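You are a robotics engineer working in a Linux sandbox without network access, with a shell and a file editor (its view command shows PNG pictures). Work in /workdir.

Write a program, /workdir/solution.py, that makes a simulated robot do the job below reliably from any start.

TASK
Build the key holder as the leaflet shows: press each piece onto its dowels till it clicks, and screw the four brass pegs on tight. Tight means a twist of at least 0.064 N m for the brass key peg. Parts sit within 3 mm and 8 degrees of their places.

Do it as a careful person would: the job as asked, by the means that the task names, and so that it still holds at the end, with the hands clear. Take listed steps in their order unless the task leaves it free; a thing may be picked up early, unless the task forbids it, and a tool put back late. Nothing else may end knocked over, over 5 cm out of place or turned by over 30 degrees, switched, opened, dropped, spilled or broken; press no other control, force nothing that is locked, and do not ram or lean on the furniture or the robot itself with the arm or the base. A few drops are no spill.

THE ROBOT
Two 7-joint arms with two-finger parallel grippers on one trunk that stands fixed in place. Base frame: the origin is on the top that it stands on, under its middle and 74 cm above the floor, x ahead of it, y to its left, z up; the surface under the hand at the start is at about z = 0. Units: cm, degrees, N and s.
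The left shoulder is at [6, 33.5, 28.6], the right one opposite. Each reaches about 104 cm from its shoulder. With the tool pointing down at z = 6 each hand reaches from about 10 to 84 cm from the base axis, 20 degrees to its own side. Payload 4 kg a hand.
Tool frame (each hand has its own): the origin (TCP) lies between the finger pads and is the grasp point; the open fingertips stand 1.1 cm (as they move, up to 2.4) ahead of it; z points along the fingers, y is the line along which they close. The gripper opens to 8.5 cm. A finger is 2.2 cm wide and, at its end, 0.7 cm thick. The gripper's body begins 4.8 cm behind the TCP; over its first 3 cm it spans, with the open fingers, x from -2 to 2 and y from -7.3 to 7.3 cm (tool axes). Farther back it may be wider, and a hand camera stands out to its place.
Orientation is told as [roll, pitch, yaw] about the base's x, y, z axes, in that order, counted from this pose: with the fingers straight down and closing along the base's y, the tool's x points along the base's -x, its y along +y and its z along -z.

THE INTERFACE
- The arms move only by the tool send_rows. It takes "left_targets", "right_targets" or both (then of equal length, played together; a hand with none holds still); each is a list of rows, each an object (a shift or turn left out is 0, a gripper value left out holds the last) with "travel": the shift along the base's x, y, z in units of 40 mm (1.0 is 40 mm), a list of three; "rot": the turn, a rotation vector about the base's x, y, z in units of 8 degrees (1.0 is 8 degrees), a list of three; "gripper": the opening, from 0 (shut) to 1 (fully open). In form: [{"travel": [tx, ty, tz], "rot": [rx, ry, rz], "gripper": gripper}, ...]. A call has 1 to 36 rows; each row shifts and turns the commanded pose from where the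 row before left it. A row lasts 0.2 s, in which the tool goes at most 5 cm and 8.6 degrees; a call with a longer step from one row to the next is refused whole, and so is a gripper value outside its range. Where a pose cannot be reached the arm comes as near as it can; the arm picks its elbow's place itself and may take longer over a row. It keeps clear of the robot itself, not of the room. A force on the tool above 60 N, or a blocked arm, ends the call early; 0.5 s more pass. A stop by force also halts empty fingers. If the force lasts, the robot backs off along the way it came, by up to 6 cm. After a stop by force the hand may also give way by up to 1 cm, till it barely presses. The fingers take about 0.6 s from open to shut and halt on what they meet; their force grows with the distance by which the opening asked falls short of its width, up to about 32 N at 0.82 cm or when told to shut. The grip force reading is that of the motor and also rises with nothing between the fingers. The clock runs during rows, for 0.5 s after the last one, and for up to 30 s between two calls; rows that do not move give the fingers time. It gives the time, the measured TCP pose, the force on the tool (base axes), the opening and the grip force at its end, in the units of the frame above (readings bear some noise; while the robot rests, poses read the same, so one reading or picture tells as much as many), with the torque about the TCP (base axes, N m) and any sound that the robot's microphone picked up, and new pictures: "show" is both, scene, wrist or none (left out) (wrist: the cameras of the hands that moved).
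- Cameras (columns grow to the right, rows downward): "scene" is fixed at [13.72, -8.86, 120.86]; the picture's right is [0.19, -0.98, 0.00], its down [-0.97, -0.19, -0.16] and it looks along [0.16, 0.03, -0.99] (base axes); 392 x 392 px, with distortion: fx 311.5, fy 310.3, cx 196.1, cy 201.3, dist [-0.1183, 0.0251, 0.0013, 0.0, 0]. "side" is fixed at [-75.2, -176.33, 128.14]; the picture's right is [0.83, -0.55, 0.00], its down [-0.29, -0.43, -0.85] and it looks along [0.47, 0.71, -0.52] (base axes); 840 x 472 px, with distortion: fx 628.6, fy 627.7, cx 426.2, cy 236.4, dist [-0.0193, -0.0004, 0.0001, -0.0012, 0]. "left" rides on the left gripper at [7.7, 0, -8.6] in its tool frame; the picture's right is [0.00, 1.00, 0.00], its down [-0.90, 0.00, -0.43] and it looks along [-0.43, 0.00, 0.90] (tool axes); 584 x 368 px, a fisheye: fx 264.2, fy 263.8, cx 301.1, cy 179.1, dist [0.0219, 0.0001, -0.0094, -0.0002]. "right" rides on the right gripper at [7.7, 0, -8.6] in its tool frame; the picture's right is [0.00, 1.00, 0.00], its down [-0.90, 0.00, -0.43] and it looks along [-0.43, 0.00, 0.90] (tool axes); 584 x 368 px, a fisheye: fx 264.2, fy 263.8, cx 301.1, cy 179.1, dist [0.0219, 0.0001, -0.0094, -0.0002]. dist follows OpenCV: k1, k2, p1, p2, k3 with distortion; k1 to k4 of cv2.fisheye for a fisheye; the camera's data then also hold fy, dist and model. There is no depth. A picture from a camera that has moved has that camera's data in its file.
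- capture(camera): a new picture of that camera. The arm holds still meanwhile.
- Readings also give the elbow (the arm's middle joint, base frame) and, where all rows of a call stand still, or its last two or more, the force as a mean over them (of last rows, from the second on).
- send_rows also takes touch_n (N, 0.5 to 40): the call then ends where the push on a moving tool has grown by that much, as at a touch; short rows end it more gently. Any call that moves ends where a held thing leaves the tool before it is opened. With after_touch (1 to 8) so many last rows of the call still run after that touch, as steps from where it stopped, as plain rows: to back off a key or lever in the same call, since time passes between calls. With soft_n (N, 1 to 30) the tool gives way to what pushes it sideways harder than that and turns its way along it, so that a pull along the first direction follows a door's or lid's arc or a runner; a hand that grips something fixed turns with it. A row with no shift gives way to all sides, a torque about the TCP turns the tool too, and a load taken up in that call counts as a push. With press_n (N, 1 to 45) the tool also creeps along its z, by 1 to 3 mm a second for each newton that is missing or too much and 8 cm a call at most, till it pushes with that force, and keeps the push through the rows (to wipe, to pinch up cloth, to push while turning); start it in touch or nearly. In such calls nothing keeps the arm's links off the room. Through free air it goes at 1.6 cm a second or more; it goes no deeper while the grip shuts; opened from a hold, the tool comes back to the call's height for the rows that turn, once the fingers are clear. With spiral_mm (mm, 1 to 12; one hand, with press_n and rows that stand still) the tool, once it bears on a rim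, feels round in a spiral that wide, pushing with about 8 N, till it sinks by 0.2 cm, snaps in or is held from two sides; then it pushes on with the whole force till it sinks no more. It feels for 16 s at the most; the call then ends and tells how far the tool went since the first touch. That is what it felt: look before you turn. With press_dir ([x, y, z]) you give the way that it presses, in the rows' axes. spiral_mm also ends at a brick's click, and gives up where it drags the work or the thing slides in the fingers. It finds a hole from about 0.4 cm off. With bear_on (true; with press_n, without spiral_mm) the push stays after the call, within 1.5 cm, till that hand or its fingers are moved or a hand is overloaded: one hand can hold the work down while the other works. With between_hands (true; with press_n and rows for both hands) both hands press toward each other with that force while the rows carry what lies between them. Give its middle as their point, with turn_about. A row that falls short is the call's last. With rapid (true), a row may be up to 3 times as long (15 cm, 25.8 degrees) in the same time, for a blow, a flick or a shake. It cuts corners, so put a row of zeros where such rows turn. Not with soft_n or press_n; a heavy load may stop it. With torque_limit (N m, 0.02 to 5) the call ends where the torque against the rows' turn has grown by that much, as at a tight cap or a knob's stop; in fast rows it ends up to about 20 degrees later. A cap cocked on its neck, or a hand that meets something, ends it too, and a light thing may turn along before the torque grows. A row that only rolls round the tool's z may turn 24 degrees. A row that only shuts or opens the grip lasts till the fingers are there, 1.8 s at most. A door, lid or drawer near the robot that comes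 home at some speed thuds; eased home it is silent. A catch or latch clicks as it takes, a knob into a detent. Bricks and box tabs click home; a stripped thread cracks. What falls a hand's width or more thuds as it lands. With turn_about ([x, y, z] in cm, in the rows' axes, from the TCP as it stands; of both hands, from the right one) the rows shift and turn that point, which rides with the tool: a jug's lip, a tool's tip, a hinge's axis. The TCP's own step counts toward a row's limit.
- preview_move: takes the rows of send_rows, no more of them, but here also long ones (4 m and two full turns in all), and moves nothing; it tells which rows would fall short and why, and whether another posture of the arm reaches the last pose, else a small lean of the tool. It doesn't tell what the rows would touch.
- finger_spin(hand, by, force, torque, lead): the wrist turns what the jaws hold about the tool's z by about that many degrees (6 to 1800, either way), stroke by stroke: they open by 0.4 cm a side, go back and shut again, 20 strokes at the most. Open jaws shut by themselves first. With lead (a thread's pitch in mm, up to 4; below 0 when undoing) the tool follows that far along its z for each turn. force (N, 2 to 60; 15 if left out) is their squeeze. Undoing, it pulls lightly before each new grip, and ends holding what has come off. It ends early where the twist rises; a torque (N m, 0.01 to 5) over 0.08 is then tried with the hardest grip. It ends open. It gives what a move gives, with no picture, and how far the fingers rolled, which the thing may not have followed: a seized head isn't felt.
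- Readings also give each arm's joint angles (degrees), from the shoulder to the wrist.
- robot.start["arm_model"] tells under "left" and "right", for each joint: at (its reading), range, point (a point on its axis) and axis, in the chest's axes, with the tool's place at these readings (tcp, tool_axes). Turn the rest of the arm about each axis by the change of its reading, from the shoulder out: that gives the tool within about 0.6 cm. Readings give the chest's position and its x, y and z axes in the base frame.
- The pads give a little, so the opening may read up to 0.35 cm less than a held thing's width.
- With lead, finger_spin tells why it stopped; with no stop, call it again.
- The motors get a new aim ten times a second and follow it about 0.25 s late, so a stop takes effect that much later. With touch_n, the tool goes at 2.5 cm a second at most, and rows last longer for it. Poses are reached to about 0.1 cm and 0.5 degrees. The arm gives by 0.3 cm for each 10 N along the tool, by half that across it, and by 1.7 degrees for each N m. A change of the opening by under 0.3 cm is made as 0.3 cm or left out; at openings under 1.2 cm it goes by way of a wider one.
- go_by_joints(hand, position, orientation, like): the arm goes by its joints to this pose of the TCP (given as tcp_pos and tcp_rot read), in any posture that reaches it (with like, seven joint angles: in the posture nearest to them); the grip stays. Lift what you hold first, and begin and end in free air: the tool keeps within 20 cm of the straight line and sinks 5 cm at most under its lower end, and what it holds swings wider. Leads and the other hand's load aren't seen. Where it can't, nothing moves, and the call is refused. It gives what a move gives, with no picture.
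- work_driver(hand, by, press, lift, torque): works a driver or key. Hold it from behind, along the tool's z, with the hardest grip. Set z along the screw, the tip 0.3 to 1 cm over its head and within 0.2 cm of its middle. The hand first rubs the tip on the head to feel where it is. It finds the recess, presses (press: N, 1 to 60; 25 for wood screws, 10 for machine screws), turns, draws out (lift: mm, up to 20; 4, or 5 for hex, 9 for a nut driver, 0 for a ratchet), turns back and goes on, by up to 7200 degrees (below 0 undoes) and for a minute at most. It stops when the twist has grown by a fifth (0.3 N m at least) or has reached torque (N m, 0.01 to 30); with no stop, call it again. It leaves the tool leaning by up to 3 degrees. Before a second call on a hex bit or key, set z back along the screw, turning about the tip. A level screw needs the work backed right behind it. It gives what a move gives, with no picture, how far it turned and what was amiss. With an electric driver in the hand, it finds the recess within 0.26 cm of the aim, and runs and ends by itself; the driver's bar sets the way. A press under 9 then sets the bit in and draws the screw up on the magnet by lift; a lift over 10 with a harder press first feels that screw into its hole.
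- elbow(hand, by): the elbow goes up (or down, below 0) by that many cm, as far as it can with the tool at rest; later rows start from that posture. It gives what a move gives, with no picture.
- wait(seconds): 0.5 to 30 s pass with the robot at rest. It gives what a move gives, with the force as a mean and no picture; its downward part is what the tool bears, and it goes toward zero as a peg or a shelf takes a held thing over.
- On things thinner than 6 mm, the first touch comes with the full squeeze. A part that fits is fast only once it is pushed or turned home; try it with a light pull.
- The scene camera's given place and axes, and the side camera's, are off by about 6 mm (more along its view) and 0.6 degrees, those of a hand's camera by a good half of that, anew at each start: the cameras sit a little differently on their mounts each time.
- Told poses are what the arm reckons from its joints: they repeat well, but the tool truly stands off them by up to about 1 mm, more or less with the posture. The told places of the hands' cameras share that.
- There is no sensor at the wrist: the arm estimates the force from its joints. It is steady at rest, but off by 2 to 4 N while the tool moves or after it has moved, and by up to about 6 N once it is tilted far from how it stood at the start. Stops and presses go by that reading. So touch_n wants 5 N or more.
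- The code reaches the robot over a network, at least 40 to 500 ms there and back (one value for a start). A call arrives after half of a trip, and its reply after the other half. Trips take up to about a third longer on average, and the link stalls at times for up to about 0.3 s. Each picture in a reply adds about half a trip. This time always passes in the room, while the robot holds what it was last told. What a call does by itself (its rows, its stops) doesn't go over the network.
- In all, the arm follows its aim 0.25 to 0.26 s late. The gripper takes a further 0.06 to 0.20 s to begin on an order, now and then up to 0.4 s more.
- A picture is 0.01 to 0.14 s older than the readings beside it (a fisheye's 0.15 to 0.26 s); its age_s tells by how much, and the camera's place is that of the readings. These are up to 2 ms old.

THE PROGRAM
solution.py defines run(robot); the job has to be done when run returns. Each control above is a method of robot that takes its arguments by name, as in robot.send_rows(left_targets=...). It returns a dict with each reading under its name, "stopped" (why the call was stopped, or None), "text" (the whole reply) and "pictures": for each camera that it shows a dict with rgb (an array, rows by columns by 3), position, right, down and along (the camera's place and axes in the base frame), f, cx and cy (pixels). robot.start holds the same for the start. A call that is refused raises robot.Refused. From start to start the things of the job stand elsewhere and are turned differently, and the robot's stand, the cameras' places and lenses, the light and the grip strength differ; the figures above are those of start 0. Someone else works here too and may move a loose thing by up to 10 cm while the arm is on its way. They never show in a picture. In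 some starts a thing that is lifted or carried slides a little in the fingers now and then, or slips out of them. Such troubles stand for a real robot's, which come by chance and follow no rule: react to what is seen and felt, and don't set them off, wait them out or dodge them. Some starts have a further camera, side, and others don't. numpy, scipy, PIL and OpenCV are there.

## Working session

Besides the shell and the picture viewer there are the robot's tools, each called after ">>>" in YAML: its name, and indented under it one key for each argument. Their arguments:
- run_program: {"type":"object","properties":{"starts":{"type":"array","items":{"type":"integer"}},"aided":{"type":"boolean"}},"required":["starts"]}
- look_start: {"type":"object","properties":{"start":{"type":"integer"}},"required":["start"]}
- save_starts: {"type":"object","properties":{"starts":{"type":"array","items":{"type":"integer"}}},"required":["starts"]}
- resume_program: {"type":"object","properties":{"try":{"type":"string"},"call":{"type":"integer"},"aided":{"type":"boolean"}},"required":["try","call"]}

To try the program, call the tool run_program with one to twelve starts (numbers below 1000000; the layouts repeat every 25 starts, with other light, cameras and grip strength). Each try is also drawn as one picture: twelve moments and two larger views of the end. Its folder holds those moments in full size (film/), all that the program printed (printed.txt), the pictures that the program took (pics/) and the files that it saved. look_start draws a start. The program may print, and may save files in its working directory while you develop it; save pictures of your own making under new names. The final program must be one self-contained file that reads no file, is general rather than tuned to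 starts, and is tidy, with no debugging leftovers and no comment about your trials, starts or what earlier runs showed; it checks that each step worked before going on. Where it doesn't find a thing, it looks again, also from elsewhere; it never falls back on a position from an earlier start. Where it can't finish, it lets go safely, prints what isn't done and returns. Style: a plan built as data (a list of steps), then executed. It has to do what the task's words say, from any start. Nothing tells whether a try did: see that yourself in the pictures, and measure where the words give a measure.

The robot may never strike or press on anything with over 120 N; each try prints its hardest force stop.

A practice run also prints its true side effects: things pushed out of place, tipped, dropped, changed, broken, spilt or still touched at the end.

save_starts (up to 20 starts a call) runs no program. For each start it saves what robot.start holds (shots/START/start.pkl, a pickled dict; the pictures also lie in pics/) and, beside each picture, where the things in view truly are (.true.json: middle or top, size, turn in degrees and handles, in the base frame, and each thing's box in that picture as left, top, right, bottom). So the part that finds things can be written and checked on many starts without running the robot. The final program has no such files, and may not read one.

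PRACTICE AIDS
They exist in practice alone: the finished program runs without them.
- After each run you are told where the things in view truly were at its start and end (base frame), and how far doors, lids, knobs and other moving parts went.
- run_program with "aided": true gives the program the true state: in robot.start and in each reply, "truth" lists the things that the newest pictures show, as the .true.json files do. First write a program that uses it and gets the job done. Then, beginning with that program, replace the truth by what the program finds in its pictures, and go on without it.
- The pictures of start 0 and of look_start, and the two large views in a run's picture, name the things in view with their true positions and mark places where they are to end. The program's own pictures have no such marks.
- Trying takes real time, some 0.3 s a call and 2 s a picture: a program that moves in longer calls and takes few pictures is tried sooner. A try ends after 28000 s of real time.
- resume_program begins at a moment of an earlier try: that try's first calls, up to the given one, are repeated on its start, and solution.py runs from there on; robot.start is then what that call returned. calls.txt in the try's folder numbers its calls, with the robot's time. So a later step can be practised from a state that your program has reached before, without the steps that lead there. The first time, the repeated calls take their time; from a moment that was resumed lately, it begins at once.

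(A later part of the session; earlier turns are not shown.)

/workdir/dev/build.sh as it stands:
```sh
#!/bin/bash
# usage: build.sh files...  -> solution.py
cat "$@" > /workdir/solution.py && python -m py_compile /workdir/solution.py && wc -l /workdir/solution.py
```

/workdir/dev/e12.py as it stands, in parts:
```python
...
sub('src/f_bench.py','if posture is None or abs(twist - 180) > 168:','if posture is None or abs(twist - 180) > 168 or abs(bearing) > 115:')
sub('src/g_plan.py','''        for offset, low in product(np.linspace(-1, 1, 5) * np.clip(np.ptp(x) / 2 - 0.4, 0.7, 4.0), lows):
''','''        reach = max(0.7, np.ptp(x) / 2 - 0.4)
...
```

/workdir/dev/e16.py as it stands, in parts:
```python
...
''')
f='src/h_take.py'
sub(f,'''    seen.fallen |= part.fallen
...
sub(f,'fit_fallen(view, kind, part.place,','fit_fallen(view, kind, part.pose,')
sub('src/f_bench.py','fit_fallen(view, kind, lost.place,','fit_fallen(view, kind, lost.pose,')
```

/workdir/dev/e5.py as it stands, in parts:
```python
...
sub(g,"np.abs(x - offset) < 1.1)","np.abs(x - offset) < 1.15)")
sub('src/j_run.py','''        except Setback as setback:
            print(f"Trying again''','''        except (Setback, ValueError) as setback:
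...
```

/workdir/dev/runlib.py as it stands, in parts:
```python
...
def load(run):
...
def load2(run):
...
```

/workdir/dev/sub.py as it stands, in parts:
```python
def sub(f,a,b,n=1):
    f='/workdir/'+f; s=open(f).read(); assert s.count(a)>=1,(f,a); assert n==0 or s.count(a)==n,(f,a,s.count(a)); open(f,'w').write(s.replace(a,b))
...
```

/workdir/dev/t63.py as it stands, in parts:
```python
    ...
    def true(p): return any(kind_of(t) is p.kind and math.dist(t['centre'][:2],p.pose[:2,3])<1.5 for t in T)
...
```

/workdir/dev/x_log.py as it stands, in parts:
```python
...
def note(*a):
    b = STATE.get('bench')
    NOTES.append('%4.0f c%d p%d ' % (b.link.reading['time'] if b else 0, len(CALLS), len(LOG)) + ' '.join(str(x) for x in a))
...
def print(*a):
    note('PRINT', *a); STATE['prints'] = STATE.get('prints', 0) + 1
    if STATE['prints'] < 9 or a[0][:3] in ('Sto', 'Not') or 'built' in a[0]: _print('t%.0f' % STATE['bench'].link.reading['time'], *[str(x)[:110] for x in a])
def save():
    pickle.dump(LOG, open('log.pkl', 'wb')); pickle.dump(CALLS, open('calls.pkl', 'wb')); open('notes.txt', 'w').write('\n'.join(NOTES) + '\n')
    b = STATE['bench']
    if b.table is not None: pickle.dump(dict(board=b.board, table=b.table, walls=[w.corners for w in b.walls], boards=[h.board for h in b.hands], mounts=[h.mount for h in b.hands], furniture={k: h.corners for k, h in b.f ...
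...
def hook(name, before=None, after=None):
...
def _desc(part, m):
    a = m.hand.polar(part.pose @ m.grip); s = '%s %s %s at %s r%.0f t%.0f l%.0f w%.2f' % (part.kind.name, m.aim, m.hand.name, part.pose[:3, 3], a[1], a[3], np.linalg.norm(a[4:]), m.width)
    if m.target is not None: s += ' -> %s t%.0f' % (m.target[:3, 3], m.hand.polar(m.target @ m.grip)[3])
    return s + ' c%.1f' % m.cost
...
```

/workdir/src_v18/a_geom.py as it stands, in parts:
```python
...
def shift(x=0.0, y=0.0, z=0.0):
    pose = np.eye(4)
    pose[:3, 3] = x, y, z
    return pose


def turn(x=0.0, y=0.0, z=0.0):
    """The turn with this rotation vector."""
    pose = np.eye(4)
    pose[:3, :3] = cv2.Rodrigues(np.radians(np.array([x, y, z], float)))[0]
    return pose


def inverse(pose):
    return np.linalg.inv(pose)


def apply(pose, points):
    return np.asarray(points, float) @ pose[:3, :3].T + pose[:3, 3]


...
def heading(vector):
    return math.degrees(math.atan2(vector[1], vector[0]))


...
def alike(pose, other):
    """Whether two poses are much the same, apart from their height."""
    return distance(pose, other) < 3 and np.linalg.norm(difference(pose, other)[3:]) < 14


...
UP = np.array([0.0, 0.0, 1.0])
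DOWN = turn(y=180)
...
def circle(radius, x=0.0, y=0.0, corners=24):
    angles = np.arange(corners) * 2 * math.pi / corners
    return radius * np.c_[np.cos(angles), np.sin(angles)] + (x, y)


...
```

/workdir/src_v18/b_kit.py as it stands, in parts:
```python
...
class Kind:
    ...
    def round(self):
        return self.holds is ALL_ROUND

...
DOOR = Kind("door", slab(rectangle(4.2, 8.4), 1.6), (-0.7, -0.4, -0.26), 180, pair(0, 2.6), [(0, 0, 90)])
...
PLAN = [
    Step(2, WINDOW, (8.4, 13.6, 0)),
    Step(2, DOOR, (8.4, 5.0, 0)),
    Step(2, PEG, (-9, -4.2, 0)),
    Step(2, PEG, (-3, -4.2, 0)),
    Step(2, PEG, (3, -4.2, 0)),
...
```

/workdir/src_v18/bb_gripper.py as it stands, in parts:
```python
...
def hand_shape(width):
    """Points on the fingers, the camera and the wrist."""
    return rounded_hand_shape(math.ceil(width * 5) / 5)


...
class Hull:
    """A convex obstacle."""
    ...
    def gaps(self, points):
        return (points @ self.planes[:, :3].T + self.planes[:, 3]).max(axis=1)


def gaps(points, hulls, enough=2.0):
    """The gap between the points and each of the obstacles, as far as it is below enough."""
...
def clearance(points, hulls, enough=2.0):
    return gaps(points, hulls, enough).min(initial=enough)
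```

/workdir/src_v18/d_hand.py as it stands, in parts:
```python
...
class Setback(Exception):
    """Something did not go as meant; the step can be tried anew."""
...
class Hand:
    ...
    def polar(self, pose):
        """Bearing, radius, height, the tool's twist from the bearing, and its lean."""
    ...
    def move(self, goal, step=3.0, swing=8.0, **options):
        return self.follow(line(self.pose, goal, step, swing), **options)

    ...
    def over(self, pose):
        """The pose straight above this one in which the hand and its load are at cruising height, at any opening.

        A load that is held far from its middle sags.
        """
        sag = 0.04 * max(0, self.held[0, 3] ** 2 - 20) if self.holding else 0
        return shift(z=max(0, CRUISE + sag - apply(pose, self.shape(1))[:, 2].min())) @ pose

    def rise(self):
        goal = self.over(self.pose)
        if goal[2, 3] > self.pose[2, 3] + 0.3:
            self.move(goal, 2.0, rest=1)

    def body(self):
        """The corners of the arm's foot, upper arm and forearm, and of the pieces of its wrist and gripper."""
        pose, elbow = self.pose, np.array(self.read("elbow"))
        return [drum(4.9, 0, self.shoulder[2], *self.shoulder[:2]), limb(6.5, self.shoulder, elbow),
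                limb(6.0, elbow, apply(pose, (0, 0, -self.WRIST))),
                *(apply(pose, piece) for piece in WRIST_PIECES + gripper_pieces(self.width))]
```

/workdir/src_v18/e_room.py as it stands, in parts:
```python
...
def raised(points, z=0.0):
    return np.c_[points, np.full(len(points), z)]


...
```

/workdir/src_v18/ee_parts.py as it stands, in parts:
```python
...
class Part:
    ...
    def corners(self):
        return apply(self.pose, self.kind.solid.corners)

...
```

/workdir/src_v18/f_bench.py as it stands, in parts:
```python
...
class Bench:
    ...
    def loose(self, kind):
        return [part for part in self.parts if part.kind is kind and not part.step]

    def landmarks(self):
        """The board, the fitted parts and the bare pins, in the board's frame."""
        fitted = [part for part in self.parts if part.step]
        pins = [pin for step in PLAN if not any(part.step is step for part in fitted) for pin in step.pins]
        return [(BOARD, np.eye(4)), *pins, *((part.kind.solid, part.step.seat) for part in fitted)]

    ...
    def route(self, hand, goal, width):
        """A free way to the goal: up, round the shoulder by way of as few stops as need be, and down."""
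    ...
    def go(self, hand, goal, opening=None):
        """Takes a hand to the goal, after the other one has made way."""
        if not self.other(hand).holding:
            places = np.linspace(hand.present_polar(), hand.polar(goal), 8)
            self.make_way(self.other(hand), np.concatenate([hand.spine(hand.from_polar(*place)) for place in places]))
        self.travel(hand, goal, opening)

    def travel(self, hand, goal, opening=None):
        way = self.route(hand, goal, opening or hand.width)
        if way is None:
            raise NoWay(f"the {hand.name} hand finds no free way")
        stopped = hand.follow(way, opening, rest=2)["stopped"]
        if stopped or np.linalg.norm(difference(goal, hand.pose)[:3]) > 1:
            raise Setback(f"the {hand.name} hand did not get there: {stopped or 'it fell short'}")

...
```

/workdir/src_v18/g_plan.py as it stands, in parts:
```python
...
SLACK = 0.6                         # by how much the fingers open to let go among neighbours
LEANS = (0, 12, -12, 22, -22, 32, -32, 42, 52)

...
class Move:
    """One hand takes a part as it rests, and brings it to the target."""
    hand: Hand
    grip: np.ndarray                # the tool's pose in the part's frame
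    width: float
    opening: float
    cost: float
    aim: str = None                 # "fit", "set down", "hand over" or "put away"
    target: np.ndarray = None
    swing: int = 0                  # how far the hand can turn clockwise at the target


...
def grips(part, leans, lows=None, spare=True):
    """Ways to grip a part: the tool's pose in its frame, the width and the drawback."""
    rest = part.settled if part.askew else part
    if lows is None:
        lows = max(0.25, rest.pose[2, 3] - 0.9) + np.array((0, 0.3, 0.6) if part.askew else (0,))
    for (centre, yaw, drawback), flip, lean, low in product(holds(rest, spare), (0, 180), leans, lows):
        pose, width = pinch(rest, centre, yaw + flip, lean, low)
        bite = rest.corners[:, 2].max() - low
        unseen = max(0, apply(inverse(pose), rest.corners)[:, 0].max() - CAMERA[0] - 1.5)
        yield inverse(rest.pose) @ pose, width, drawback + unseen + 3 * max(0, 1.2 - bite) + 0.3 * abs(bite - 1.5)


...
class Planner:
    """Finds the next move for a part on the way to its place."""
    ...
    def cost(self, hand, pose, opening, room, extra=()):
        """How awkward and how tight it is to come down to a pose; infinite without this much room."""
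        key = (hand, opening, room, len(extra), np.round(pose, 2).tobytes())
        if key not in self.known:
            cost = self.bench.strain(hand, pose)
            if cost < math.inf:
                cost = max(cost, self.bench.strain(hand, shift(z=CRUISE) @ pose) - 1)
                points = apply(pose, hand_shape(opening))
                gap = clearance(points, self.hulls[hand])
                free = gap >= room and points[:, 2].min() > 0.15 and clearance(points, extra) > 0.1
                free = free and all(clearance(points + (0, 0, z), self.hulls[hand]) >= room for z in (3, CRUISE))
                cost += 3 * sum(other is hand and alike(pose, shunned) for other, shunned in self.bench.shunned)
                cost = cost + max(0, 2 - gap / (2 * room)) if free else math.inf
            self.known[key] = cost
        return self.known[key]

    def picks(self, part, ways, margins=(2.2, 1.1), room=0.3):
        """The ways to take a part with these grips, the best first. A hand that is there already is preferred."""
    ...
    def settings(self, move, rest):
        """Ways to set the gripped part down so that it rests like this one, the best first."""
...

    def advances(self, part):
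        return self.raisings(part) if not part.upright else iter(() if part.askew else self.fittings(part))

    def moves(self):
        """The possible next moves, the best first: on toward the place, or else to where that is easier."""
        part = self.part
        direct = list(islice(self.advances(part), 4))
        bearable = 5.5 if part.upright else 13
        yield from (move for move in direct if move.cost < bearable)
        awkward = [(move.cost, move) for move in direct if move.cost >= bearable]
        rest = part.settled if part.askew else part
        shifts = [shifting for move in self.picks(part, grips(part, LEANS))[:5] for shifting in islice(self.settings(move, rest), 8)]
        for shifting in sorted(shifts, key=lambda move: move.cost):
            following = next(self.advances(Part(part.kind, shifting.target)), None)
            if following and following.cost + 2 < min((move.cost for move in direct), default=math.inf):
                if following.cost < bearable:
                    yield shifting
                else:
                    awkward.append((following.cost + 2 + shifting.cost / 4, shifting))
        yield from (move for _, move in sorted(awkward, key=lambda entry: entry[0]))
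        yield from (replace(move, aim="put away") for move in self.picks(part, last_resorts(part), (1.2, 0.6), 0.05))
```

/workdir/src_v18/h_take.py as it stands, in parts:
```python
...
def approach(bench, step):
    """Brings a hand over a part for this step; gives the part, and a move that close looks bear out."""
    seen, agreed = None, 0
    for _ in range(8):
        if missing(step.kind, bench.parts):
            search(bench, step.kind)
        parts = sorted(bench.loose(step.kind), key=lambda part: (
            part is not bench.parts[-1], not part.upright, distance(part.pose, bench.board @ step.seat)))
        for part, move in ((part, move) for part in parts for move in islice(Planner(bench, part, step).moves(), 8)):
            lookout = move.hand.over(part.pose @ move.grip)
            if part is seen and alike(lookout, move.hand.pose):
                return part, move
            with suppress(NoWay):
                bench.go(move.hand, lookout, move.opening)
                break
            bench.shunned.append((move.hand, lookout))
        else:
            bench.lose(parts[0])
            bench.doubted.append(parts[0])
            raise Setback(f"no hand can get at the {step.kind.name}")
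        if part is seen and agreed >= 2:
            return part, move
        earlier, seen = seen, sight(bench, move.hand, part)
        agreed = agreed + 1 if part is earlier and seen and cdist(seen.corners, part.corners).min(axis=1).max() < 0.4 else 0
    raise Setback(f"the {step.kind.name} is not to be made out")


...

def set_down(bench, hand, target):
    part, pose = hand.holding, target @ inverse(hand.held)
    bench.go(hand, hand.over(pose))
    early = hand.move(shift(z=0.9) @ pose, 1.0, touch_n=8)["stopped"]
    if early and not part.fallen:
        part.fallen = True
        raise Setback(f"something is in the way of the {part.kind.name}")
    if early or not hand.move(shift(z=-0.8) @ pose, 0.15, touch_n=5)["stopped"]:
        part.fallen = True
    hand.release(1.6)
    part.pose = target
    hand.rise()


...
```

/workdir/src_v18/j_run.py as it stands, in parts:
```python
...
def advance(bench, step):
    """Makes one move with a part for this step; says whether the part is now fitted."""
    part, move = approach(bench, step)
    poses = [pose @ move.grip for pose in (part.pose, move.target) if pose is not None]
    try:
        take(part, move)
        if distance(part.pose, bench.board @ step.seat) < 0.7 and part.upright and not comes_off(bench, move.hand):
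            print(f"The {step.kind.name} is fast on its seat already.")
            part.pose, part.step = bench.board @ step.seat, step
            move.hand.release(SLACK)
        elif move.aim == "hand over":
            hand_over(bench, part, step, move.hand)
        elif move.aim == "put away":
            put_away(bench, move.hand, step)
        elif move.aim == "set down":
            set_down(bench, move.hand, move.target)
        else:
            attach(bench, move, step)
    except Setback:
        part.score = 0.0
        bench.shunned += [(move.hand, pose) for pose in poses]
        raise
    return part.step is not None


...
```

```bash
cd /workdir; ls runs/025_start22/pics | grep left.png | tr '\n' ' '; python - <<'E'
import json
for t in json.load(open('shots/22/pics/000_scene.true.json'))['things']: print({k:t[k] for k in t if k in('name','centre','yaw','size')})
E
sed -n 1,75p runs/025_start22/notes.txt | cut -c1-150 | grep -v PREVIEW | tail -30
```

```text
000_left.png 002_left.png 007_left.png 010_left.png 014_left.png 046_left.png 053_left.png 062_left.png 066_left.png 144_left.png 171_left.png 183_left.png 188_left.png 192_left.png 264_left.png 292_left.png 298_left.png 309_left.png 384_left.png 396_left.png 401_left.png 418_left.png 430_left.png 435_left.png 518_left.png 529_left.png 534_left.png 628_left.png 640_left.png 645_left.png 727_left.png 738_left.png 743_left.png 802_left.png 813_left.png 818_left.png 821_left.png {'name': 'miniature ledge', 'centre': [16.1, 13.5, 1.6], 'size': [24.0, 1.4, 3.2], 'yaw': 0.0}
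{'name': 'miniature roof', 'centre': [25.5, -24.0, 2.0], 'size': [26.2, 7.6, 4.0], 'yaw': -14.0}
{'name': 'miniature shelf', 'centre': [21.7, 23.7, 0.7], 'size': [8.8, 1.4, 2.6], 'yaw': -78.0}
{'name': 'miniature stove', 'centre': [37.1, 15.2, 1.1], 'size': [6.0, 3.8, 2.2], 'yaw': -123.0}
{'name': 'miniature pot', 'centre': [42.9, 26.9, 1.0], 'size': [3.8, 2.6, 2.0], 'yaw': -53.0}
{'name': 'miniature mortar', 'centre': [39.3, 40.5, 1.1], 'size': [3.8, 4.4, 2.2], 'yaw': -120.0}
{'name': 'miniature pestle', 'centre': [26.9, 23.6, 0.9], 'size': [1.6, 5.8, 1.8], 'yaw': 9.0}
{'name': 'miniature door', 'centre': [6.8, 41.6, 0.8], 'size': [4.2, 8.4, 1.6], 'yaw': 81.0}
{'name': 'miniature window', 'centre': [34.5, -55.9, 0.8], 'size': [4.2, 4.2, 1.6], 'yaw': 140.0}
{'name': 'miniature water jar', 'centre': [46.4, -38.7, 1.0], 'size': [3.0, 3.8, 2.0], 'yaw': -13.0}
{'name': 'miniature cheese', 'centre': [31.9, -44.6, 0.9], 'size': [2.6, 2.6, 1.8], 'yaw': 106.0}
{'name': 'miniature sieve', 'centre': [31.4, -36.3, 0.8], 'size': [3.8, 3.8, 1.6], 'yaw': 137.0}
{'name': 'brass key peg', 'centre': [25.7, -43.3, 1.0], 'size': [2.0, 2.0, 3.4], 'yaw': 96.0}
{'name': 'brass key peg', 'centre': [15.3, -52.9, 1.0], 'size': [2.0, 2.0, 3.4], 'yaw': -47.0}
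{'name': 'brass key peg', 'centre': [19.7, -42.5, 1.0], 'size': [2.0, 2.0, 3.4], 'yaw': 165.0}
{'name': 'brass key peg', 'centre': [24.0, -37.6, 1.0], 'size': [2.0, 2.0, 3.4], 'yaw': -65.0}
  36 c24 p9 board [15.51 -4.  ] -90.29191319134634 (array([-66., -33.]), array([67., 44.])) [array([-0.09, -0.07, -0.22,  0.07, -0.33, -0.21]), array(
  41 c26 p9 PRINT Looking from elsewhere: the right hand finds no free way.
  97 c56 p17 survey 16 [('leaflet', 0)] []
 127 c59 p18   sight window ('0.86', array([-0.17,  0.24, -0.  ]), '')
 127 c59 p18 take window fit right at [ 34.52 -55.89   0.8 ] r37 t182 l0 w4.20 -> [ 29.07 -12.47   2.  ] t132 c-1.7
 134 c62 p18   grip w4.20 F40
 143 c67 p19   line_up held [-0.16  0.04 -0.   -0.   -0.    0.45] miss [ 0.18 -0.01  1.13 -0.26  0.34 -0.66]
 143 c67 p19     fits ['0.81/0.84', '0.80/0.84', '0.83/0.84', '0.52/0.82', '0.54/0.82', '0.82/0.84', '0.82/0.84', '0.77/0.40']
 152 c75 p19   lower h0.60 F [-1.0, 0.8, 2.7]
 155 c76 p19 HEARD snap
 155 c76 p19   press {'press_n': 14, 'spiral_mm': 2.5} went [-0.01 -0.01  0.68] 0.00 F [-2.2, -0.2, 1.6] ): SANK
 155 c76 p19   engage True
 158 c79 p20   seated True 0.92/1.00 [ 0.   -0.01 -0.    0.   -0.    0.13]
 158 c94 p20 PRINT Trying again, as no hand can get at the door.
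 158 c94 p20 search door
 182 c99 p21   found 0.56 [ 6.98 41.64  0.8 ] 0
 187 c113 p21 PRINT Trying again, as no hand can get at the door.
 187 c113 p21 search door
 215 c121 p23   found 0.59 [ 6.57 41.52  0.8 ] 0
 222 c135 p23 PRINT Trying again, as no hand can get at the door.
 222 c135 p23 search door
 252 c145 p25   found 0.47 [ 6.58 41.48  0.8 ] 0
 252 c145 p25 PRINT Trying again, as no hand can get at the door.
 252 c145 p25 search door
 362 c171 p31 PRINT Looking from elsewhere: the right hand finds no free way.
 368 c174 p32   found 0.82 [ 7.13 41.66  0.8 ] 0
```

```bash
cd /workdir; python - <<'E'
from PIL import Image
fs=['062','066','144','171']
ims=[Image.open(f'runs/025_start22/pics/{f}_left.png') for f in fs]
W=Image.new('RGB',(584*2,368*2))
for i,m in enumerate(ims): W.paste(m,(584*(i%2),368*(i//2)))
W.save('/tmp/m.png')
E
```

```text
(no output)
```

View /tmp/m.png

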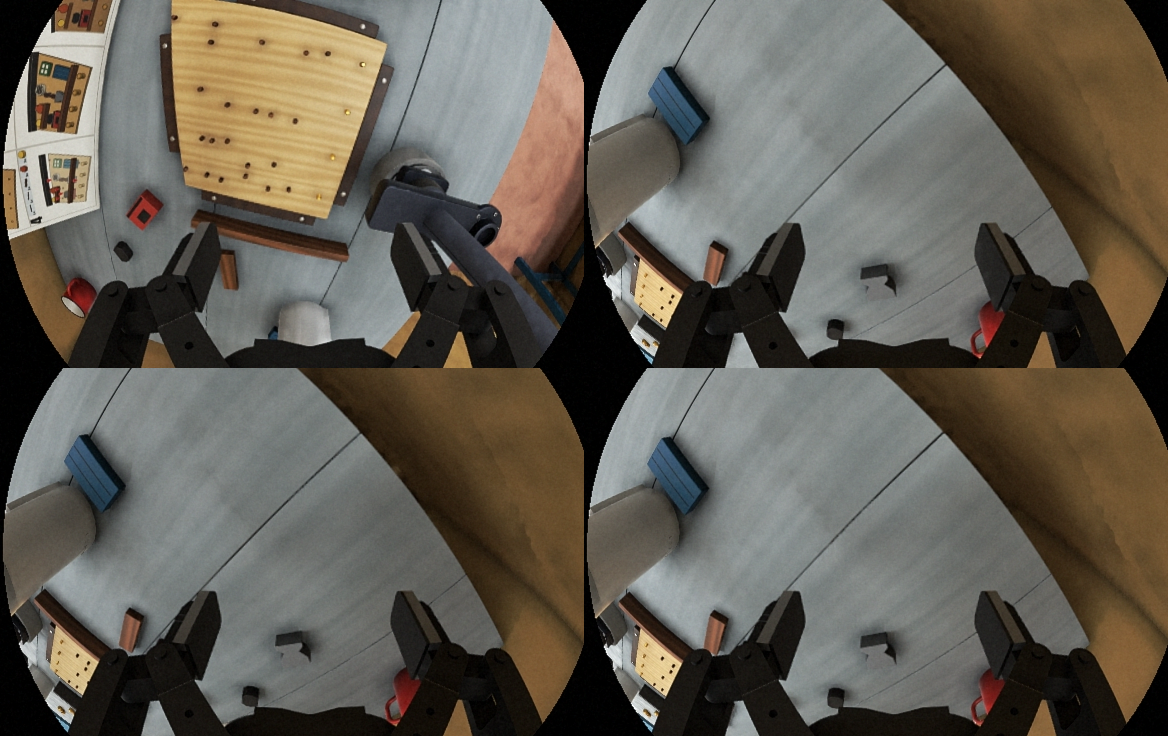

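```bash
cd /workdir; cat src/a_geom.py | sed -n 1,130p; sed -n 1,75p src/ee_parts.py; cat dev/x_log.py | head -120
```

```text
"""Builds the key holder: pieces are pressed onto their dowels, pegs screwed onto their studs.

Lengths are in cm and angles in degrees. Poses are 4 x 4 matrices in the base frame.
"""
import math
from contextlib import suppress
from dataclasses import dataclass, replace
from functools import cached_property, lru_cache
from itertools import chain, islice, permutations, product

import cv2
import numpy as np
from scipy.optimize import least_squares
from scipy.sparse.csgraph import dijkstra
from scipy.spatial import ConvexHull
from scipy.spatial.distance import cdist
from scipy.spatial.transform import Rotation


# ---------------------------------------------------------------------------------------------
# Poses
# ---------------------------------------------------------------------------------------------

def shift(x=0.0, y=0.0, z=0.0):
    pose = np.eye(4)
    pose[:3, 3] = x, y, z
    return pose


def turn(x=0.0, y=0.0, z=0.0):
    """The turn with this rotation vector."""
    pose = np.eye(4)
    pose[:3, :3] = cv2.Rodrigues(np.radians(np.array([x, y, z], float)))[0]
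    return pose


def inverse(pose):
    return np.linalg.inv(pose)


def apply(pose, points):
    return np.asarray(points, float) @ pose[:3, :3].T + pose[:3, 3]


def rotvec(pose):
    return np.degrees(cv2.Rodrigues(np.ascontiguousarray(pose[:3, :3]))[0].ravel())


def heading(vector):
    return math.degrees(math.atan2(vector[1], vector[0]))


def angle_between(u, v):
    return math.degrees(math.acos(np.clip(np.dot(u, v) / math.sqrt(np.dot(u, u) * np.dot(v, v)), -1, 1)))


def wrap(angle, period=360.0):
    return (angle + period / 2) % period - period / 2


def unit(vectors):
    return vectors / np.maximum(np.linalg.norm(vectors, axis=-1, keepdims=True), 1e-9)


def grid(*ranges):
    return np.stack(np.meshgrid(*ranges, indexing="ij"), axis=-1).reshape(-1, len(ranges))


def nudged(pose, step, axes=np.eye(3)):
    """The pose shifted by step[:3] and turned about its own origin by step[3:], in these axes."""
    out = turn(*(axes @ step[3:])) @ pose
    out[:3, 3] = pose[:3, 3] + axes @ step[:3]
    return out


def difference(pose, other):
    """The step for nudged() that leads from other to pose."""
    return np.r_[pose[:3, 3] - other[:3, 3], rotvec(pose @ inverse(other))]


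def distance(pose, other):
    """How far apart two poses are on the table."""
    return float(np.linalg.norm(pose[:2, 3] - other[:2, 3]))


def alike(pose, other):
    """Whether two poses are much the same, apart from their height."""
    return distance(pose, other) < 3 and np.linalg.norm(difference(pose, other)[3:]) < 14


def spun(pose, angle):
    """The pose turned about the vertical through its origin."""
    return nudged(pose, np.array([0, 0, 0, 0, 0, angle]))


def levelled(pose, axis):
    """The pose tilted about its origin so that this axis of its own points up."""
    upward = pose[:3, :3] @ axis
    return nudged(pose, np.r_[0, 0, 0, unit(np.cross(upward, UP)) * angle_between(upward, UP)])


UP = np.array([0.0, 0.0, 1.0])
DOWN = turn(y=180)


# ---------------------------------------------------------------------------------------------
# Shapes
# ---------------------------------------------------------------------------------------------

def rectangle(width, length, x=0.0, y=0.0):
    return np.array([(1, -1), (1, 1), (-1, 1), (-1, -1)]) * (width / 2, length / 2) + (x, y)


def circle(radius, x=0.0, y=0.0, corners=24):
    angles = np.arange(corners) * 2 * math.pi / corners
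    return radius * np.c_[np.cos(angles), np.sin(angles)] + (x, y)


def mirrored(*half):
    """A closed outline from the corners of its right half, given from the bottom up."""
    return np.array([*half, *[(-x, y) for x, y in reversed(half)]], float)


class Solid:
    """An outline, scaled by a profile of (scale, z), with marks painted on its top.

    It keeps points along its edges, each with the edge's direction, the normals of the two faces
    that meet there, and a weight: the length that it stands for, less on long edges.
    """
    CELL = 0.05


# ---------------------------------------------------------------------------------------------
# Finding the parts
# ---------------------------------------------------------------------------------------------

SURE = 0.45
WIDE = (3.5, 2.5, 2.0, 1.5, 1.0, 0.8)
FAINT = (MORTAR, SIEVE)             # their colour is nearly the table's
WARM = np.array([-0.1, 0.06, 0.1])  # how the board's light tints what lies on it


@dataclass(eq=False)
class Part:
    kind: Kind
    pose: np.ndarray
    score: float = 1.0
    step: Step = None               # where it has been fitted
    fallen: bool = False            # whether it may be any way up

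    @property
    def corners(self):
        return apply(self.pose, self.kind.solid.corners)

    @property
    def place(self):
        """Its pose without its tilt."""
        return shift(*self.pose[:3, 3]) @ turn(z=heading(self.pose[:3, 0]))

    @property
    def upright(self):
        return self.settled.pose[2, 2] > 0.9

    @property
    def settled(self):
        """The part as it would rest on the table, on the side that is most nearly down."""
        axis = np.abs(self.pose[2, :3]).argmax()
        pose = levelled(self.pose, np.eye(3)[axis] * np.sign(self.pose[2, axis]))
        return Part(self.kind, shift(z=-apply(pose, self.kind.solid.corners)[:, 2].min()) @ pose)

    @property
    def askew(self):
        """Whether it lies on something or leans against it."""
        miss = difference(self.pose, self.settled.pose)
        return abs(miss[2]) > 0.4 or np.linalg.norm(miss[3:]) > 5

    def overlaps(self, other):
        return any(b.kind.solid.contains(apply(inverse(b.pose) @ a.pose, 0.7 * a.kind.solid.skin)).any()
                   for a, b in ((self, other), (other, self)))


def surest(parts):
    return max(parts, key=lambda part: part.score)


def colour_of(kind, slack=1.0, fallen=False):
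    tints = np.array([kind.tint, kind.bare or kind.tint, kind.tint + WARM] if fallen else [kind.tint])
    spread = 0.07 + 0.25 * math.hypot(*kind.tint[1:])
    return (tints.min(axis=0) + tints.max(axis=0)) / 2, slack * (1.3 if fallen else 1) * np.array([0.65, spread, spread]) + np.ptp(tints, axis=0) / 2


def grown(mask, pixels):
    return cv2.dilate(mask.astype(np.uint8), cv2.getStructuringElement(cv2.MORPH_ELLIPSE, (2 * pixels + 1,) * 2)) > 0


def stands_out(tints):
    return (np.linalg.norm(tints[..., 1:], axis=-1) > 0.11) | (tints[..., 0] < -0.7)


def rate(view, kind, fit, mask, fallen=False):
    """The part that a match shows, and how sure that is: by its edges, by its colour, and by that colour's end at its outline."""
    inside, colour = view.silhouette(kind.solid, fit.pose), colour_of(kind, fallen=fallen)
    if not (inside & view.free).any():
        return Part(kind, fit.pose, 0.0, fallen=fallen)
    margin, tint = math.ceil(0.4 * view.scale(fit.pose[:3, 3])), view.tints[inside & view.free].mean(axis=0)


import pickle, time, os
np.set_printoptions(precision=2, suppress=True, linewidth=170)
LOG = []; CALLS = []; TAG = ['']; NOTES = []; STATE = {}
_call = Link.call
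def _snap():
    b = STATE.get('bench')
    if b is None or b.board is None: return None
    return dict(board=b.board.copy(), parts=[(p.kind.name, p.pose.copy(), PLAN.index(p.step) if p.step else None) for p in b.parts],
                hands=[(h.mount, b.parts.index(h.holding) if h.holding in b.parts else None, h.held) for h in b.hands])
def _logged(self, control, **a):
    r = _call(self, control, **a)
    CALLS.append((TAG[0], control, a, {k: v for k, v in r.items() if k not in ('pictures', 'truth')}))
    if control == 'capture':
        LOG.append((TAG[0], r['pictures'][a['camera']], {**{k: v for k, v in self.reading.items() if k != 'pictures'}, 'truth': r.get('truth'), 'camera': a['camera'], 'state': _snap(), 'call': len(CALLS)}))
    if control == 'preview_move' and 'every row is in reach' not in r['text']: note('PREVIEW', r['text'][:200].replace('\n', ' '))
    for n in ('left', 'right'):
        q = r.get(n + '_joint angles')
        if q and (q[5] < 0 or q[1] < 3 or abs(q[4]) > 125 or abs(q[2]) > 125) and STATE.get('flip' + n, -99) < len(CALLS) - 40: STATE['flip' + n] = len(CALLS); note('FLIP', n, np.round(q))
    if r.get('heard'): note('HEARD', r['heard'])
    return r
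Link.call = _logged
def note(*a):
    b = STATE.get('bench')
    NOTES.append('%4.0f c%d p%d ' % (b.link.reading['time'] if b else 0, len(CALLS), len(LOG)) + ' '.join(str(x) for x in a))
_print = print
def print(*a):
    note('PRINT', *a); STATE['prints'] = STATE.get('prints', 0) + 1
    if STATE['prints'] < 9 or a[0][:3] in ('Sto', 'Not') or 'built' in a[0]: _print('t%.0f' % STATE['bench'].link.reading['time'], *[str(x)[:110] for x in a])
def save():
    pickle.dump(LOG, open('log.pkl', 'wb')); pickle.dump(CALLS, open('calls.pkl', 'wb')); open('notes.txt', 'w').write('\n'.join(NOTES) + '\n')
    b = STATE['bench']
    if b.table is not None: pickle.dump(dict(board=b.board, table=b.table, walls=[w.corners for w in b.walls], boards=[h.board for h in b.hands], mounts=[h.mount for h in b.hands], furniture={k: h.corners for k, h in b.furniture.items()}), open('bench.pkl', 'wb'))
_init = Bench.__init__
def _binit(self, robot):
    _init(self, robot); STATE['bench'] = self
Bench.__init__ = _binit
def hook(name, before=None, after=None):
    f = globals()[name]
    def g(*a, **k):
        old = TAG[0]; TAG[0] = name
        pre = before(*a, **k) if before else None
        try: r = f(*a, **k)
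        finally: TAG[0] = old
        if after: after(r, pre, *a, **k)
        return r
    globals()[name] = g
def _desc(part, m):
    a = m.hand.polar(part.pose @ m.grip); s = '%s %s %s at %s r%.0f t%.0f l%.0f w%.2f' % (part.kind.name, m.aim, m.hand.name, part.pose[:3, 3], a[1], a[3], np.linalg.norm(a[4:]), m.width)
    if m.target is not None: s += ' -> %s t%.0f' % (m.target[:3, 3], m.hand.polar(m.target @ m.grip)[3])
    return s + ' c%.1f' % m.cost
hook('get_bearings', after=lambda r, p, b: note('board', b.board[:2, 3], heading(b.board[:3, 0]), b.table, [difference(h.mount, np.eye(4)) for h in b.hands]))
hook('survey', after=lambda r, p, b: note('survey', len(b.parts), [k for k in b.furniture if k[0] not in ('mast','board')], ['%s %.2f' % (x.kind.name[:4], x.score) for x in b.parts if x.score < 0.6]))
hook('search', before=lambda b, k: note('search', k.name), after=lambda r, p0, b, k: note('  found', '%.2f' % b.parts[-1].score, b.parts[-1].pose[:3, 3], round(angle_between(b.parts[-1].pose[:3, 2], UP))))
hook('sight', before=lambda b, h, p: p.pose, after=lambda r, p0, b, h, p: note('  sight', p.kind.name, r and ('%.2f' % r.score, (r.pose - p0)[:3, 3], 'FALLEN tilt %.0f' % angle_between(r.pose[:3, 2], UP) if r.fallen else '')))
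hook('take', before=lambda p, m: note('take', _desc(p, m)), after=lambda r, p0, p, m: note('  grip w%.2f F%.0f' % (m.hand.width, m.hand.read('gripper_force'))))
hook('set_down', after=lambda r, p0, b, h, t: note('  set down'))
hook('hand_over')
hook('upside_down', after=lambda r, p0, v, p: note('  holes', r))
hook('line_up', before=lambda b, h, s: (h.held, h.pose), after=lambda r, p0, b, h, s: note('  line_up held', difference(h.held, p0[0]), 'miss', np.r_[p0[1][:3, :3].T @ difference(r, p0[1])[:3], p0[1][:3, :3].T @ difference(r, p0[1])[3:]]))
hook('lower', after=lambda r, p0, b, h, s: note('  lower h%.2f' % (h.pose[2, 3] - r[2, 3]), 'F', h.read('force')))
hook('engage', after=lambda r, p0, *a: note('  engage', r))
hook('caught', after=lambda r, p0, *a: note('  caught', r))
hook('comes_off', after=lambda r, p0, *a: note('  comes_off', r))
hook('push_home', before=lambda *a: note('  push_home'))
hook('screw_on', before=lambda *a: len(CALLS), after=lambda r, p0, b, m, s: note('  screwed', r, sum(c[3].get('fingers rolled', 0) for c in CALLS[p0:]), [c[3]['stopped'][:30] for c in CALLS[p0:] if c[1] == 'finger_spin' and c[3]['stopped']]))
hook('shows_seated', after=lambda r, p0, b, h, v, s: note('  seated', r, FITS[-1]))
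FITS = []
_refine = refine
def refine(view, bodies, pose, *a, **k):
    f = _refine(view, bodies, pose, *a, **k)
    if TAG[0] in ('line_up', 'shows_seated', 'hand_over'): FITS.append('%.2f/%.2f %s' % (f.support, f.seen, difference(f.pose, pose)))
    return f
_line_up = line_up
def line_up(b, h, s):
    n = len(FITS)
    try: return _line_up(b, h, s)
    finally: note('    fits', [x[:9] for x in FITS[n:]])
_play = Hand.play
def _lplay(self, rows, **o):
    p0 = self.pose; r = _play(self, rows, **o)
    if 'press_n' in o: note('  press', o, 'went', p0[:3, :3].T @ difference(self.pose, p0)[:3], '%.2f' % difference(self.pose, p0)[5], 'F', self.read('force'), (r['stopped'] or '')[28:130].split('; the comm')[0].replace('it sank and bears again, or is held from two sides', 'SANK'))
    return r
Hand.play = _lplay
_run = run
def run(robot):
    try:
        _run(robot)
        b = STATE['bench']; b.look(); T = LOG[-1][2].get('truth')
        if T:
            bad = []
            for s in PLAN:
                seat = b.board @ s.seat
                t = min([t for t in T if t['name'].split()[-1] == s.kind.name.split()[-1]], key=lambda t: math.dist(t['centre'], seat[:3, 3]), default=None)
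                if t is None: bad.append(s.kind.name + ' unseen'); continue
                e = np.array(t['centre']) - seat[:3, 3]; yaw = wrap(t['yaw'] - heading(seat[:3, 0]) + 13.5 * (s.kind is ROOF), s.kind.period) if s.kind.period else 0
                if np.abs(e / (0.3, 0.3, 0.06)).max() > 1 or abs(yaw) > 5 or t.get('tilt', 0) > 2: bad.append('%s %s %.0f' % (s.kind.name, e, yaw))
            note('CHECK', bad or 'all good'); _print('CHECK', bad[:4] or 'all good')
    finally: save()
```

```bash
cd /workdir; cat > /tmp/e.py <<'E'
import sys; sys.path.insert(0,'dev')
from sub import *
sub('src/g_plan.py','''    aim: str = None                 # "fit", "set down", "hand over" or "put away"''','''    aim: str = None                 # "fit", "set down", "hand over", "put away" or "drag"''')
sub('src/g_plan.py','''    def advances(self, part):''','''    def drags(self, part):
        """Moves that pull a part out of a tight place on the table, with the shut fingers pressed on its top."""
        top, edges = part.corners[:, 2].max(), apply(part.pose, part.kind.solid.edges[:, :3])
        face, ways, moves = part.corners[part.corners[:, 2] > top - 0.2], raised(circle(1, corners=12)), []
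        narrowest = np.ptp(face @ ways.T, axis=0).min()
        for hand, way in product(self.bench.hands, () if part.askew else ways):
            shifts = [shift(*length * way) for length in np.linspace(0, DRAG, 4)]
            room = [clearance(apply(each, edges), self.hulls[hand], 9.0) for each in shifts]
            for yaw, lean in product(range(0, 360, 90), (0, 25, 40, 50)) if min(room) >= min(room[0], 1) and room[-1] > room[0] + 2 else ():
                pose = turn(*lean * np.cross(UP, way)) @ turn(z=heading(way) + yaw) @ DOWN
                points = apply(pose, hand_shape(0))
                pose = shift(*face.mean(axis=0) + narrowest / 4 * way - points[points[:, 2] < points[:, 2].min() + 0.01].mean(axis=0)) @ pose
                cost = max(self.cost(hand, each @ pose, 0, 1.0) for each in shifts) + 9 - room[-1]
                if cost < math.inf:
                    moves.append(Move(hand, inverse(part.pose) @ pose, 0, 0, cost, "drag", shifts[-1] @ part.pose))
        return sorted(moves, key=lambda move: move.cost)

    def advances(self, part):''')
sub('src/g_plan.py','''LEANS = (0,''','''DRAG = 7.0                          # how far a part is pulled out of a tight place
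LEANS = (0,''')
E
python /tmp/e.py; grep -n "def raised" -A4 src/a_geom.py
cat > dev/t85.py <<'E'
from runlib import *
import time
b,L,view=load2('025_start22'); view(19)
b.parts[-1].step=PLAN[0]
p=b.loose(DOOR)[0]; print(p.pose[:3,3],heading(p.pose[:3,1]))
h=b.hands[0]; foot=[Hull(h.body()[0])]
t=time.time(); M=Planner(b,p,PLAN[1]).drags(p); print(len(M),time.time()-t)
for m in M[:12]:
    P=p.pose@m.grip
    pts=apply(P,hand_shape(m.opening)); k=foot[0].gaps(pts).argmin()
    print(m.aim,'c%.1f'%m.cost,m.hand.polar(P).round(0),'to',m.target[:3,3].round(1),'gap %.1f'%clearance(pts,foot,9),hand_shape(m.opening)[k].round(1))
q=Part(DOOR,M[0].target); b.parts.remove(p); b.parts.append(q)
for m in islice(Planner(b,q,PLAN[1]).moves(),5): print(m.aim,'c%.1f'%m.cost,m.hand.polar(q.pose@m.grip).round(0))
E
dev/build.sh src/[a-y]*.py dev/x_log.py; cd dev; OMP_NUM_THREADS=1 OPENBLAS_NUM_THREADS=1 python t85.py
```

```text
2363 /workdir/solution.py
[ 6.594 41.485  0.8  ] -8.786823329819896
8 0.3020169734954834
drag c6.9 [ 75.  10.   4. 225.  28.  28.] to [12.7 45.   0.8] gap 2.0 [-1.1 -0.8  2.4]
drag c7.0 [ 76.  10.   4. 134.  29.  28.] to [12.7 45.   0.8] gap 2.0 [-1.1  0.8  2.4]
drag c8.1 [ 74.  10.   4. 136.  35.  36.] to [12.7 45.   0.8] gap 3.0 [-1.1  0.8  2.4]
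drag c8.4 [ 73.  10.   4. 227.  34.  36.] to [12.7 45.   0.8] gap 3.0 [-1.1 -0.8  2.4]
drag c9.6 [75. 10.  4. 45. 28. 28.] to [12.7 45.   0.8] gap 2.0 [1.1 0.8 2.4]
drag c11.4 [73. 10.  4. 47. 34. 36.] to [12.7 45.   0.8] gap 3.0 [1.1 0.8 2.4]
drag c11.5 [ 76.  10.   4. 314.  29.  28.] to [12.7 45.   0.8] gap 2.0 [ 9.7 -2.  -8.2]
drag c13.1 [ 74.  10.   4. 316.  35.  36.] to [12.7 45.   0.8] gap 3.0 [ 1.1 -0.8  2.4]
set down c7.5 [ 48.  15.   3. 123.  27.  17.]
set down c7.6 [ 48.  15.   3. 123.  27.  17.]
set down c7.7 [ 48.  15.   3. 123.  27.  17.]
set down c7.8 [ 48.  15.   3. 123.  27.  17.]
set down c8.0 [ 48.  15.   3. 123.  27.  17.]
```

```bash
cd /workdir; cat > /tmp/e.py <<'E'
import sys; sys.path.insert(0,'dev')
from sub import *
sub('src/g_plan.py','''                cost += 3 * sum(other is hand and alike(pose, shunned) for other, shunned in self.bench.shunned)''',
'''                cost += 3 * self.bench.mishaps(hand, pose)''')
sub('src/f_bench.py','''    def landmarks(self):''','''    def mishaps(self, hand, pose, since=0):
        return sum(other is hand and alike(pose, shunned) for other, shunned in self.shunned[since:])

    def landmarks(self):''')
sub('src/g_plan.py','''        rest = part.settled if part.askew else part
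        shifts = [shifting for move in self.picks(part, grips(part, LEANS))[:5] for shifting in islice(self.settings(move, rest), 8)]
''','''        rest, picks, drags = part.settled if part.askew else part, self.picks(part, grips(part, LEANS))[:5], self.drags(part)
        yield from (drag for drag in drags if all(drag.cost + 4 < move.cost for move in picks))
        shifts = [shifting for move in picks for shifting in islice(self.settings(move, rest), 8)]
''')
sub('src/g_plan.py','''(1.2, 0.6), 0.05))''','''(1.2, 0.6), 0.05))
        yield from drags''')
sub('src/h_take.py','''        for part, move in ((part, move) for part in parts for move in islice(Planner(bench, part, step).moves(), 8)):
            lookout = move.hand.over(part.pose @ move.grip)
            if part is seen and alike(lookout, move.hand.pose):
                return part, move
            with suppress(NoWay):
                bench.go(move.hand, lookout, move.opening)
                break
            bench.shunned.append((move.hand, lookout))
''','''        since = len(bench.shunned)
        for part, move in ((part, move) for part in parts for move in Planner(bench, part, step).moves()):
            lookout = move.hand.over(part.pose @ move.grip)
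            if part is seen and alike(lookout, move.hand.pose):
                return part, move
            if not bench.mishaps(move.hand, lookout, since):
                with suppress(NoWay):
                    bench.go(move.hand, lookout, move.opening)
                    break
                bench.shunned.append((move.hand, lookout))
''')
sub('src/h_take.py','''def set_down(bench, hand, target):''','''def drag(bench, part, move):
    """Presses the shut fingers on a part and pulls it over the table."""
    hand, pose = move.hand, part.pose @ move.grip
    bench.shunned.append((hand, pose))
    hand.move(hand.over(pose), opening=0, rest=3)
    if hand.move(shift(z=0.8) @ pose, 1.0, touch_n=8)["stopped"] or not hand.move(shift(z=-0.6) @ pose, 0.15, touch_n=5)["stopped"]:
        raise Setback(f"the fingers did not come down on the {part.kind.name}")
    hand.move(move.target @ inverse(part.pose) @ hand.pose, 0.5, press_n=7, press_dir=[0, 0, -1])
    part.pose = move.target
    hand.rise()


def set_down(bench, hand, target):''')
sub('src/j_run.py','''    poses = [pose @ move.grip for pose in (part.pose, move.target) if pose is not None]
''','''    if move.aim == "drag":
        drag(bench, part, move)
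        return False
    poses = [pose @ move.grip for pose in (part.pose, move.target) if pose is not None]
''')
sub('src/f_bench.py','''self.route(hand, goal, opening or hand.width)''','''self.route(hand, goal, hand.width if opening is None else opening)''')
sub('dev/x_log.py','''hook('hand_over')''','''hook('hand_over')
hook('drag', before=lambda b, p, m: note('drag', _desc(p, m)))''')
E
python /tmp/e.py; dev/resume.sh 025_start22 79 0 2; cat dev/x_resume.py
```

```text
2411 /workdir/solution.py


def _resumed(robot):
    d = '/workdir/runs/' + RESUME[0]
    L = pickle.load(open(d + '/log.pkl', 'rb')); B = pickle.load(open(d + '/bench.pkl', 'rb'))
    st = [l for l in L if l[2]['call'] <= RESUME[1] and l[2]['state']][-1][2]['state']; del L
    start = pickle.load(open('/workdir/shots/%d/start.pkl' % (int(RESUME[0].split('start')[1]) % 25), 'rb'))
    now = robot.wait(seconds=0.5); robot.start = {**start, **now}
    b = Bench(robot); b.board, b.table = B['board'], B['table']
    b.furniture = {k: Hull(c) for k, c in B['furniture'].items()}; b.walls = [Hull(c) for c in B['walls']]
    K = {s.kind.name: s.kind for s in PLAN}
    b.parts = [Part(K[n], P, 1.0, PLAN[k] if k is not None else None) for n, P, k in st['parts']]
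    for h, m, bb, (_, hi, held) in zip(b.hands, B['mounts'], B['boards'], st['hands']):
        h.mount, h.board = m, bb
        if hi is not None and h.width < 8 and RESUME[2]: h.holding, h.held = b.parts[hi], held
    left = [s for s in PLAN if not any(p.step is s for p in b.parts)]
    for p in b.loose(left[0].kind): p.fallen = True
    try:
        for step in list(left)[:RESUME[3]]:
            carry_out(b, step); left.remove(step)
    except (Impasse, Setback) as reason:
        print(f"Stopping, as {reason}.")
    stand_clear(b, PLAN[0]); print('Not done', len(left))
_run = _resumed
```

```bash
cd /workdir; dev/build.sh src/[a-y]*.py dev/x_log.py
```

```text
2386 /workdir/solution.py
```

>>> run_program:
  starts: [22]
  aided: true

```text
start 22: the program ran to its end; ended at 1636 s after 719 calls; force stops 0; side effects: none; picture: runs/026_start22/film.png
truly, at the start (base frame, cm): miniature ledge middle [16.1, 13.5, 1.6], turned 0.0 degrees; miniature roof middle [25.5, -24.0, 2.0], turned -14.0 degrees; miniature shelf middle [21.7, 23.7, 0.7], turned -78.0 degrees; miniature stove middle [37.1, 15.2, 1.1], turned -123.0 degrees; miniature pot middle [42.9, 26.9, 1.0], turned -53.0 degrees; miniature mortar middle [39.3, 40.5, 1.1], turned -120.0 degrees; miniature pestle middle [26.9, 23.6, 0.9], turned 9.0 degrees; miniature door middle [6.8, 41.6, 0.8], turned 81.0 degrees; miniature window middle [34.5, -55.9, 0.8], turned 140.0 degrees; miniature water jar middle [46.4, -38.7, 1.0], turned -13.0 degrees; miniature cheese middle [31.9, -44.6, 0.9], turned 106.0 degrees; miniature sieve middle [31.4, -36.3, 0.8], turned 137.0 degrees; brass key peg middle [25.7, -43.3, 1.0], turned 96.0 degrees; brass key peg middle [15.3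, -52.9, 1.0], turned -47.0 degrees; brass key peg middle [19.7, -42.5, 1.0], turned 165.0 degrees; brass key peg middle [24.0, -37.6, 1.0], turned -65.0 degrees
truly, at the end (base frame, cm): miniature ledge middle [15.5, -4.0, 2.8], turned -90.0 degrees; miniature roof middle [32.3, -4.1, 3.2], turned 90.0 degrees; miniature shelf middle [24.7, 3.1, 2.5], turned 90.0 degrees; miniature stove middle [18.2, 3.7, 2.3], turned -90.0 degrees; miniature pot middle [21.5, 3.7, 2.2], turned -89.0 degrees; miniature mortar middle [18.5, -4.3, 2.3], turned -90.0 degrees; miniature pestle middle [23.7, -4.3, 2.1], turned -90.0 degrees; miniature door middle [20.5, -12.5, 2.0], turned 90.0 degrees; miniature window middle [29.1, -12.5, 2.0], turned -90.0 degrees; miniature water jar middle [27.4, 0.7, 2.2], turned -92.0 degrees; miniature cheese middle [26.9, 5.7, 2.1], turned 135.0 degrees; miniature sieve middle [29.3, -5.5, 2.0], turned -179.0 degrees; brass key peg middle [11.3, -7.0, 2.9], turned -87.0 degrees; brass key peg middle [11.3, -13.0, 2.9], turned -154.0 degrees; brass key peg middle [11.3, -1.0, 2.9], turned -59.0 degrees; brass key peg middle [11.4, 5.0, 2.9], turned 175.0 degrees
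t40 Looking from elsewhere: the right hand finds no free way.
t1635 The key holder is built.
CHECK all good
```

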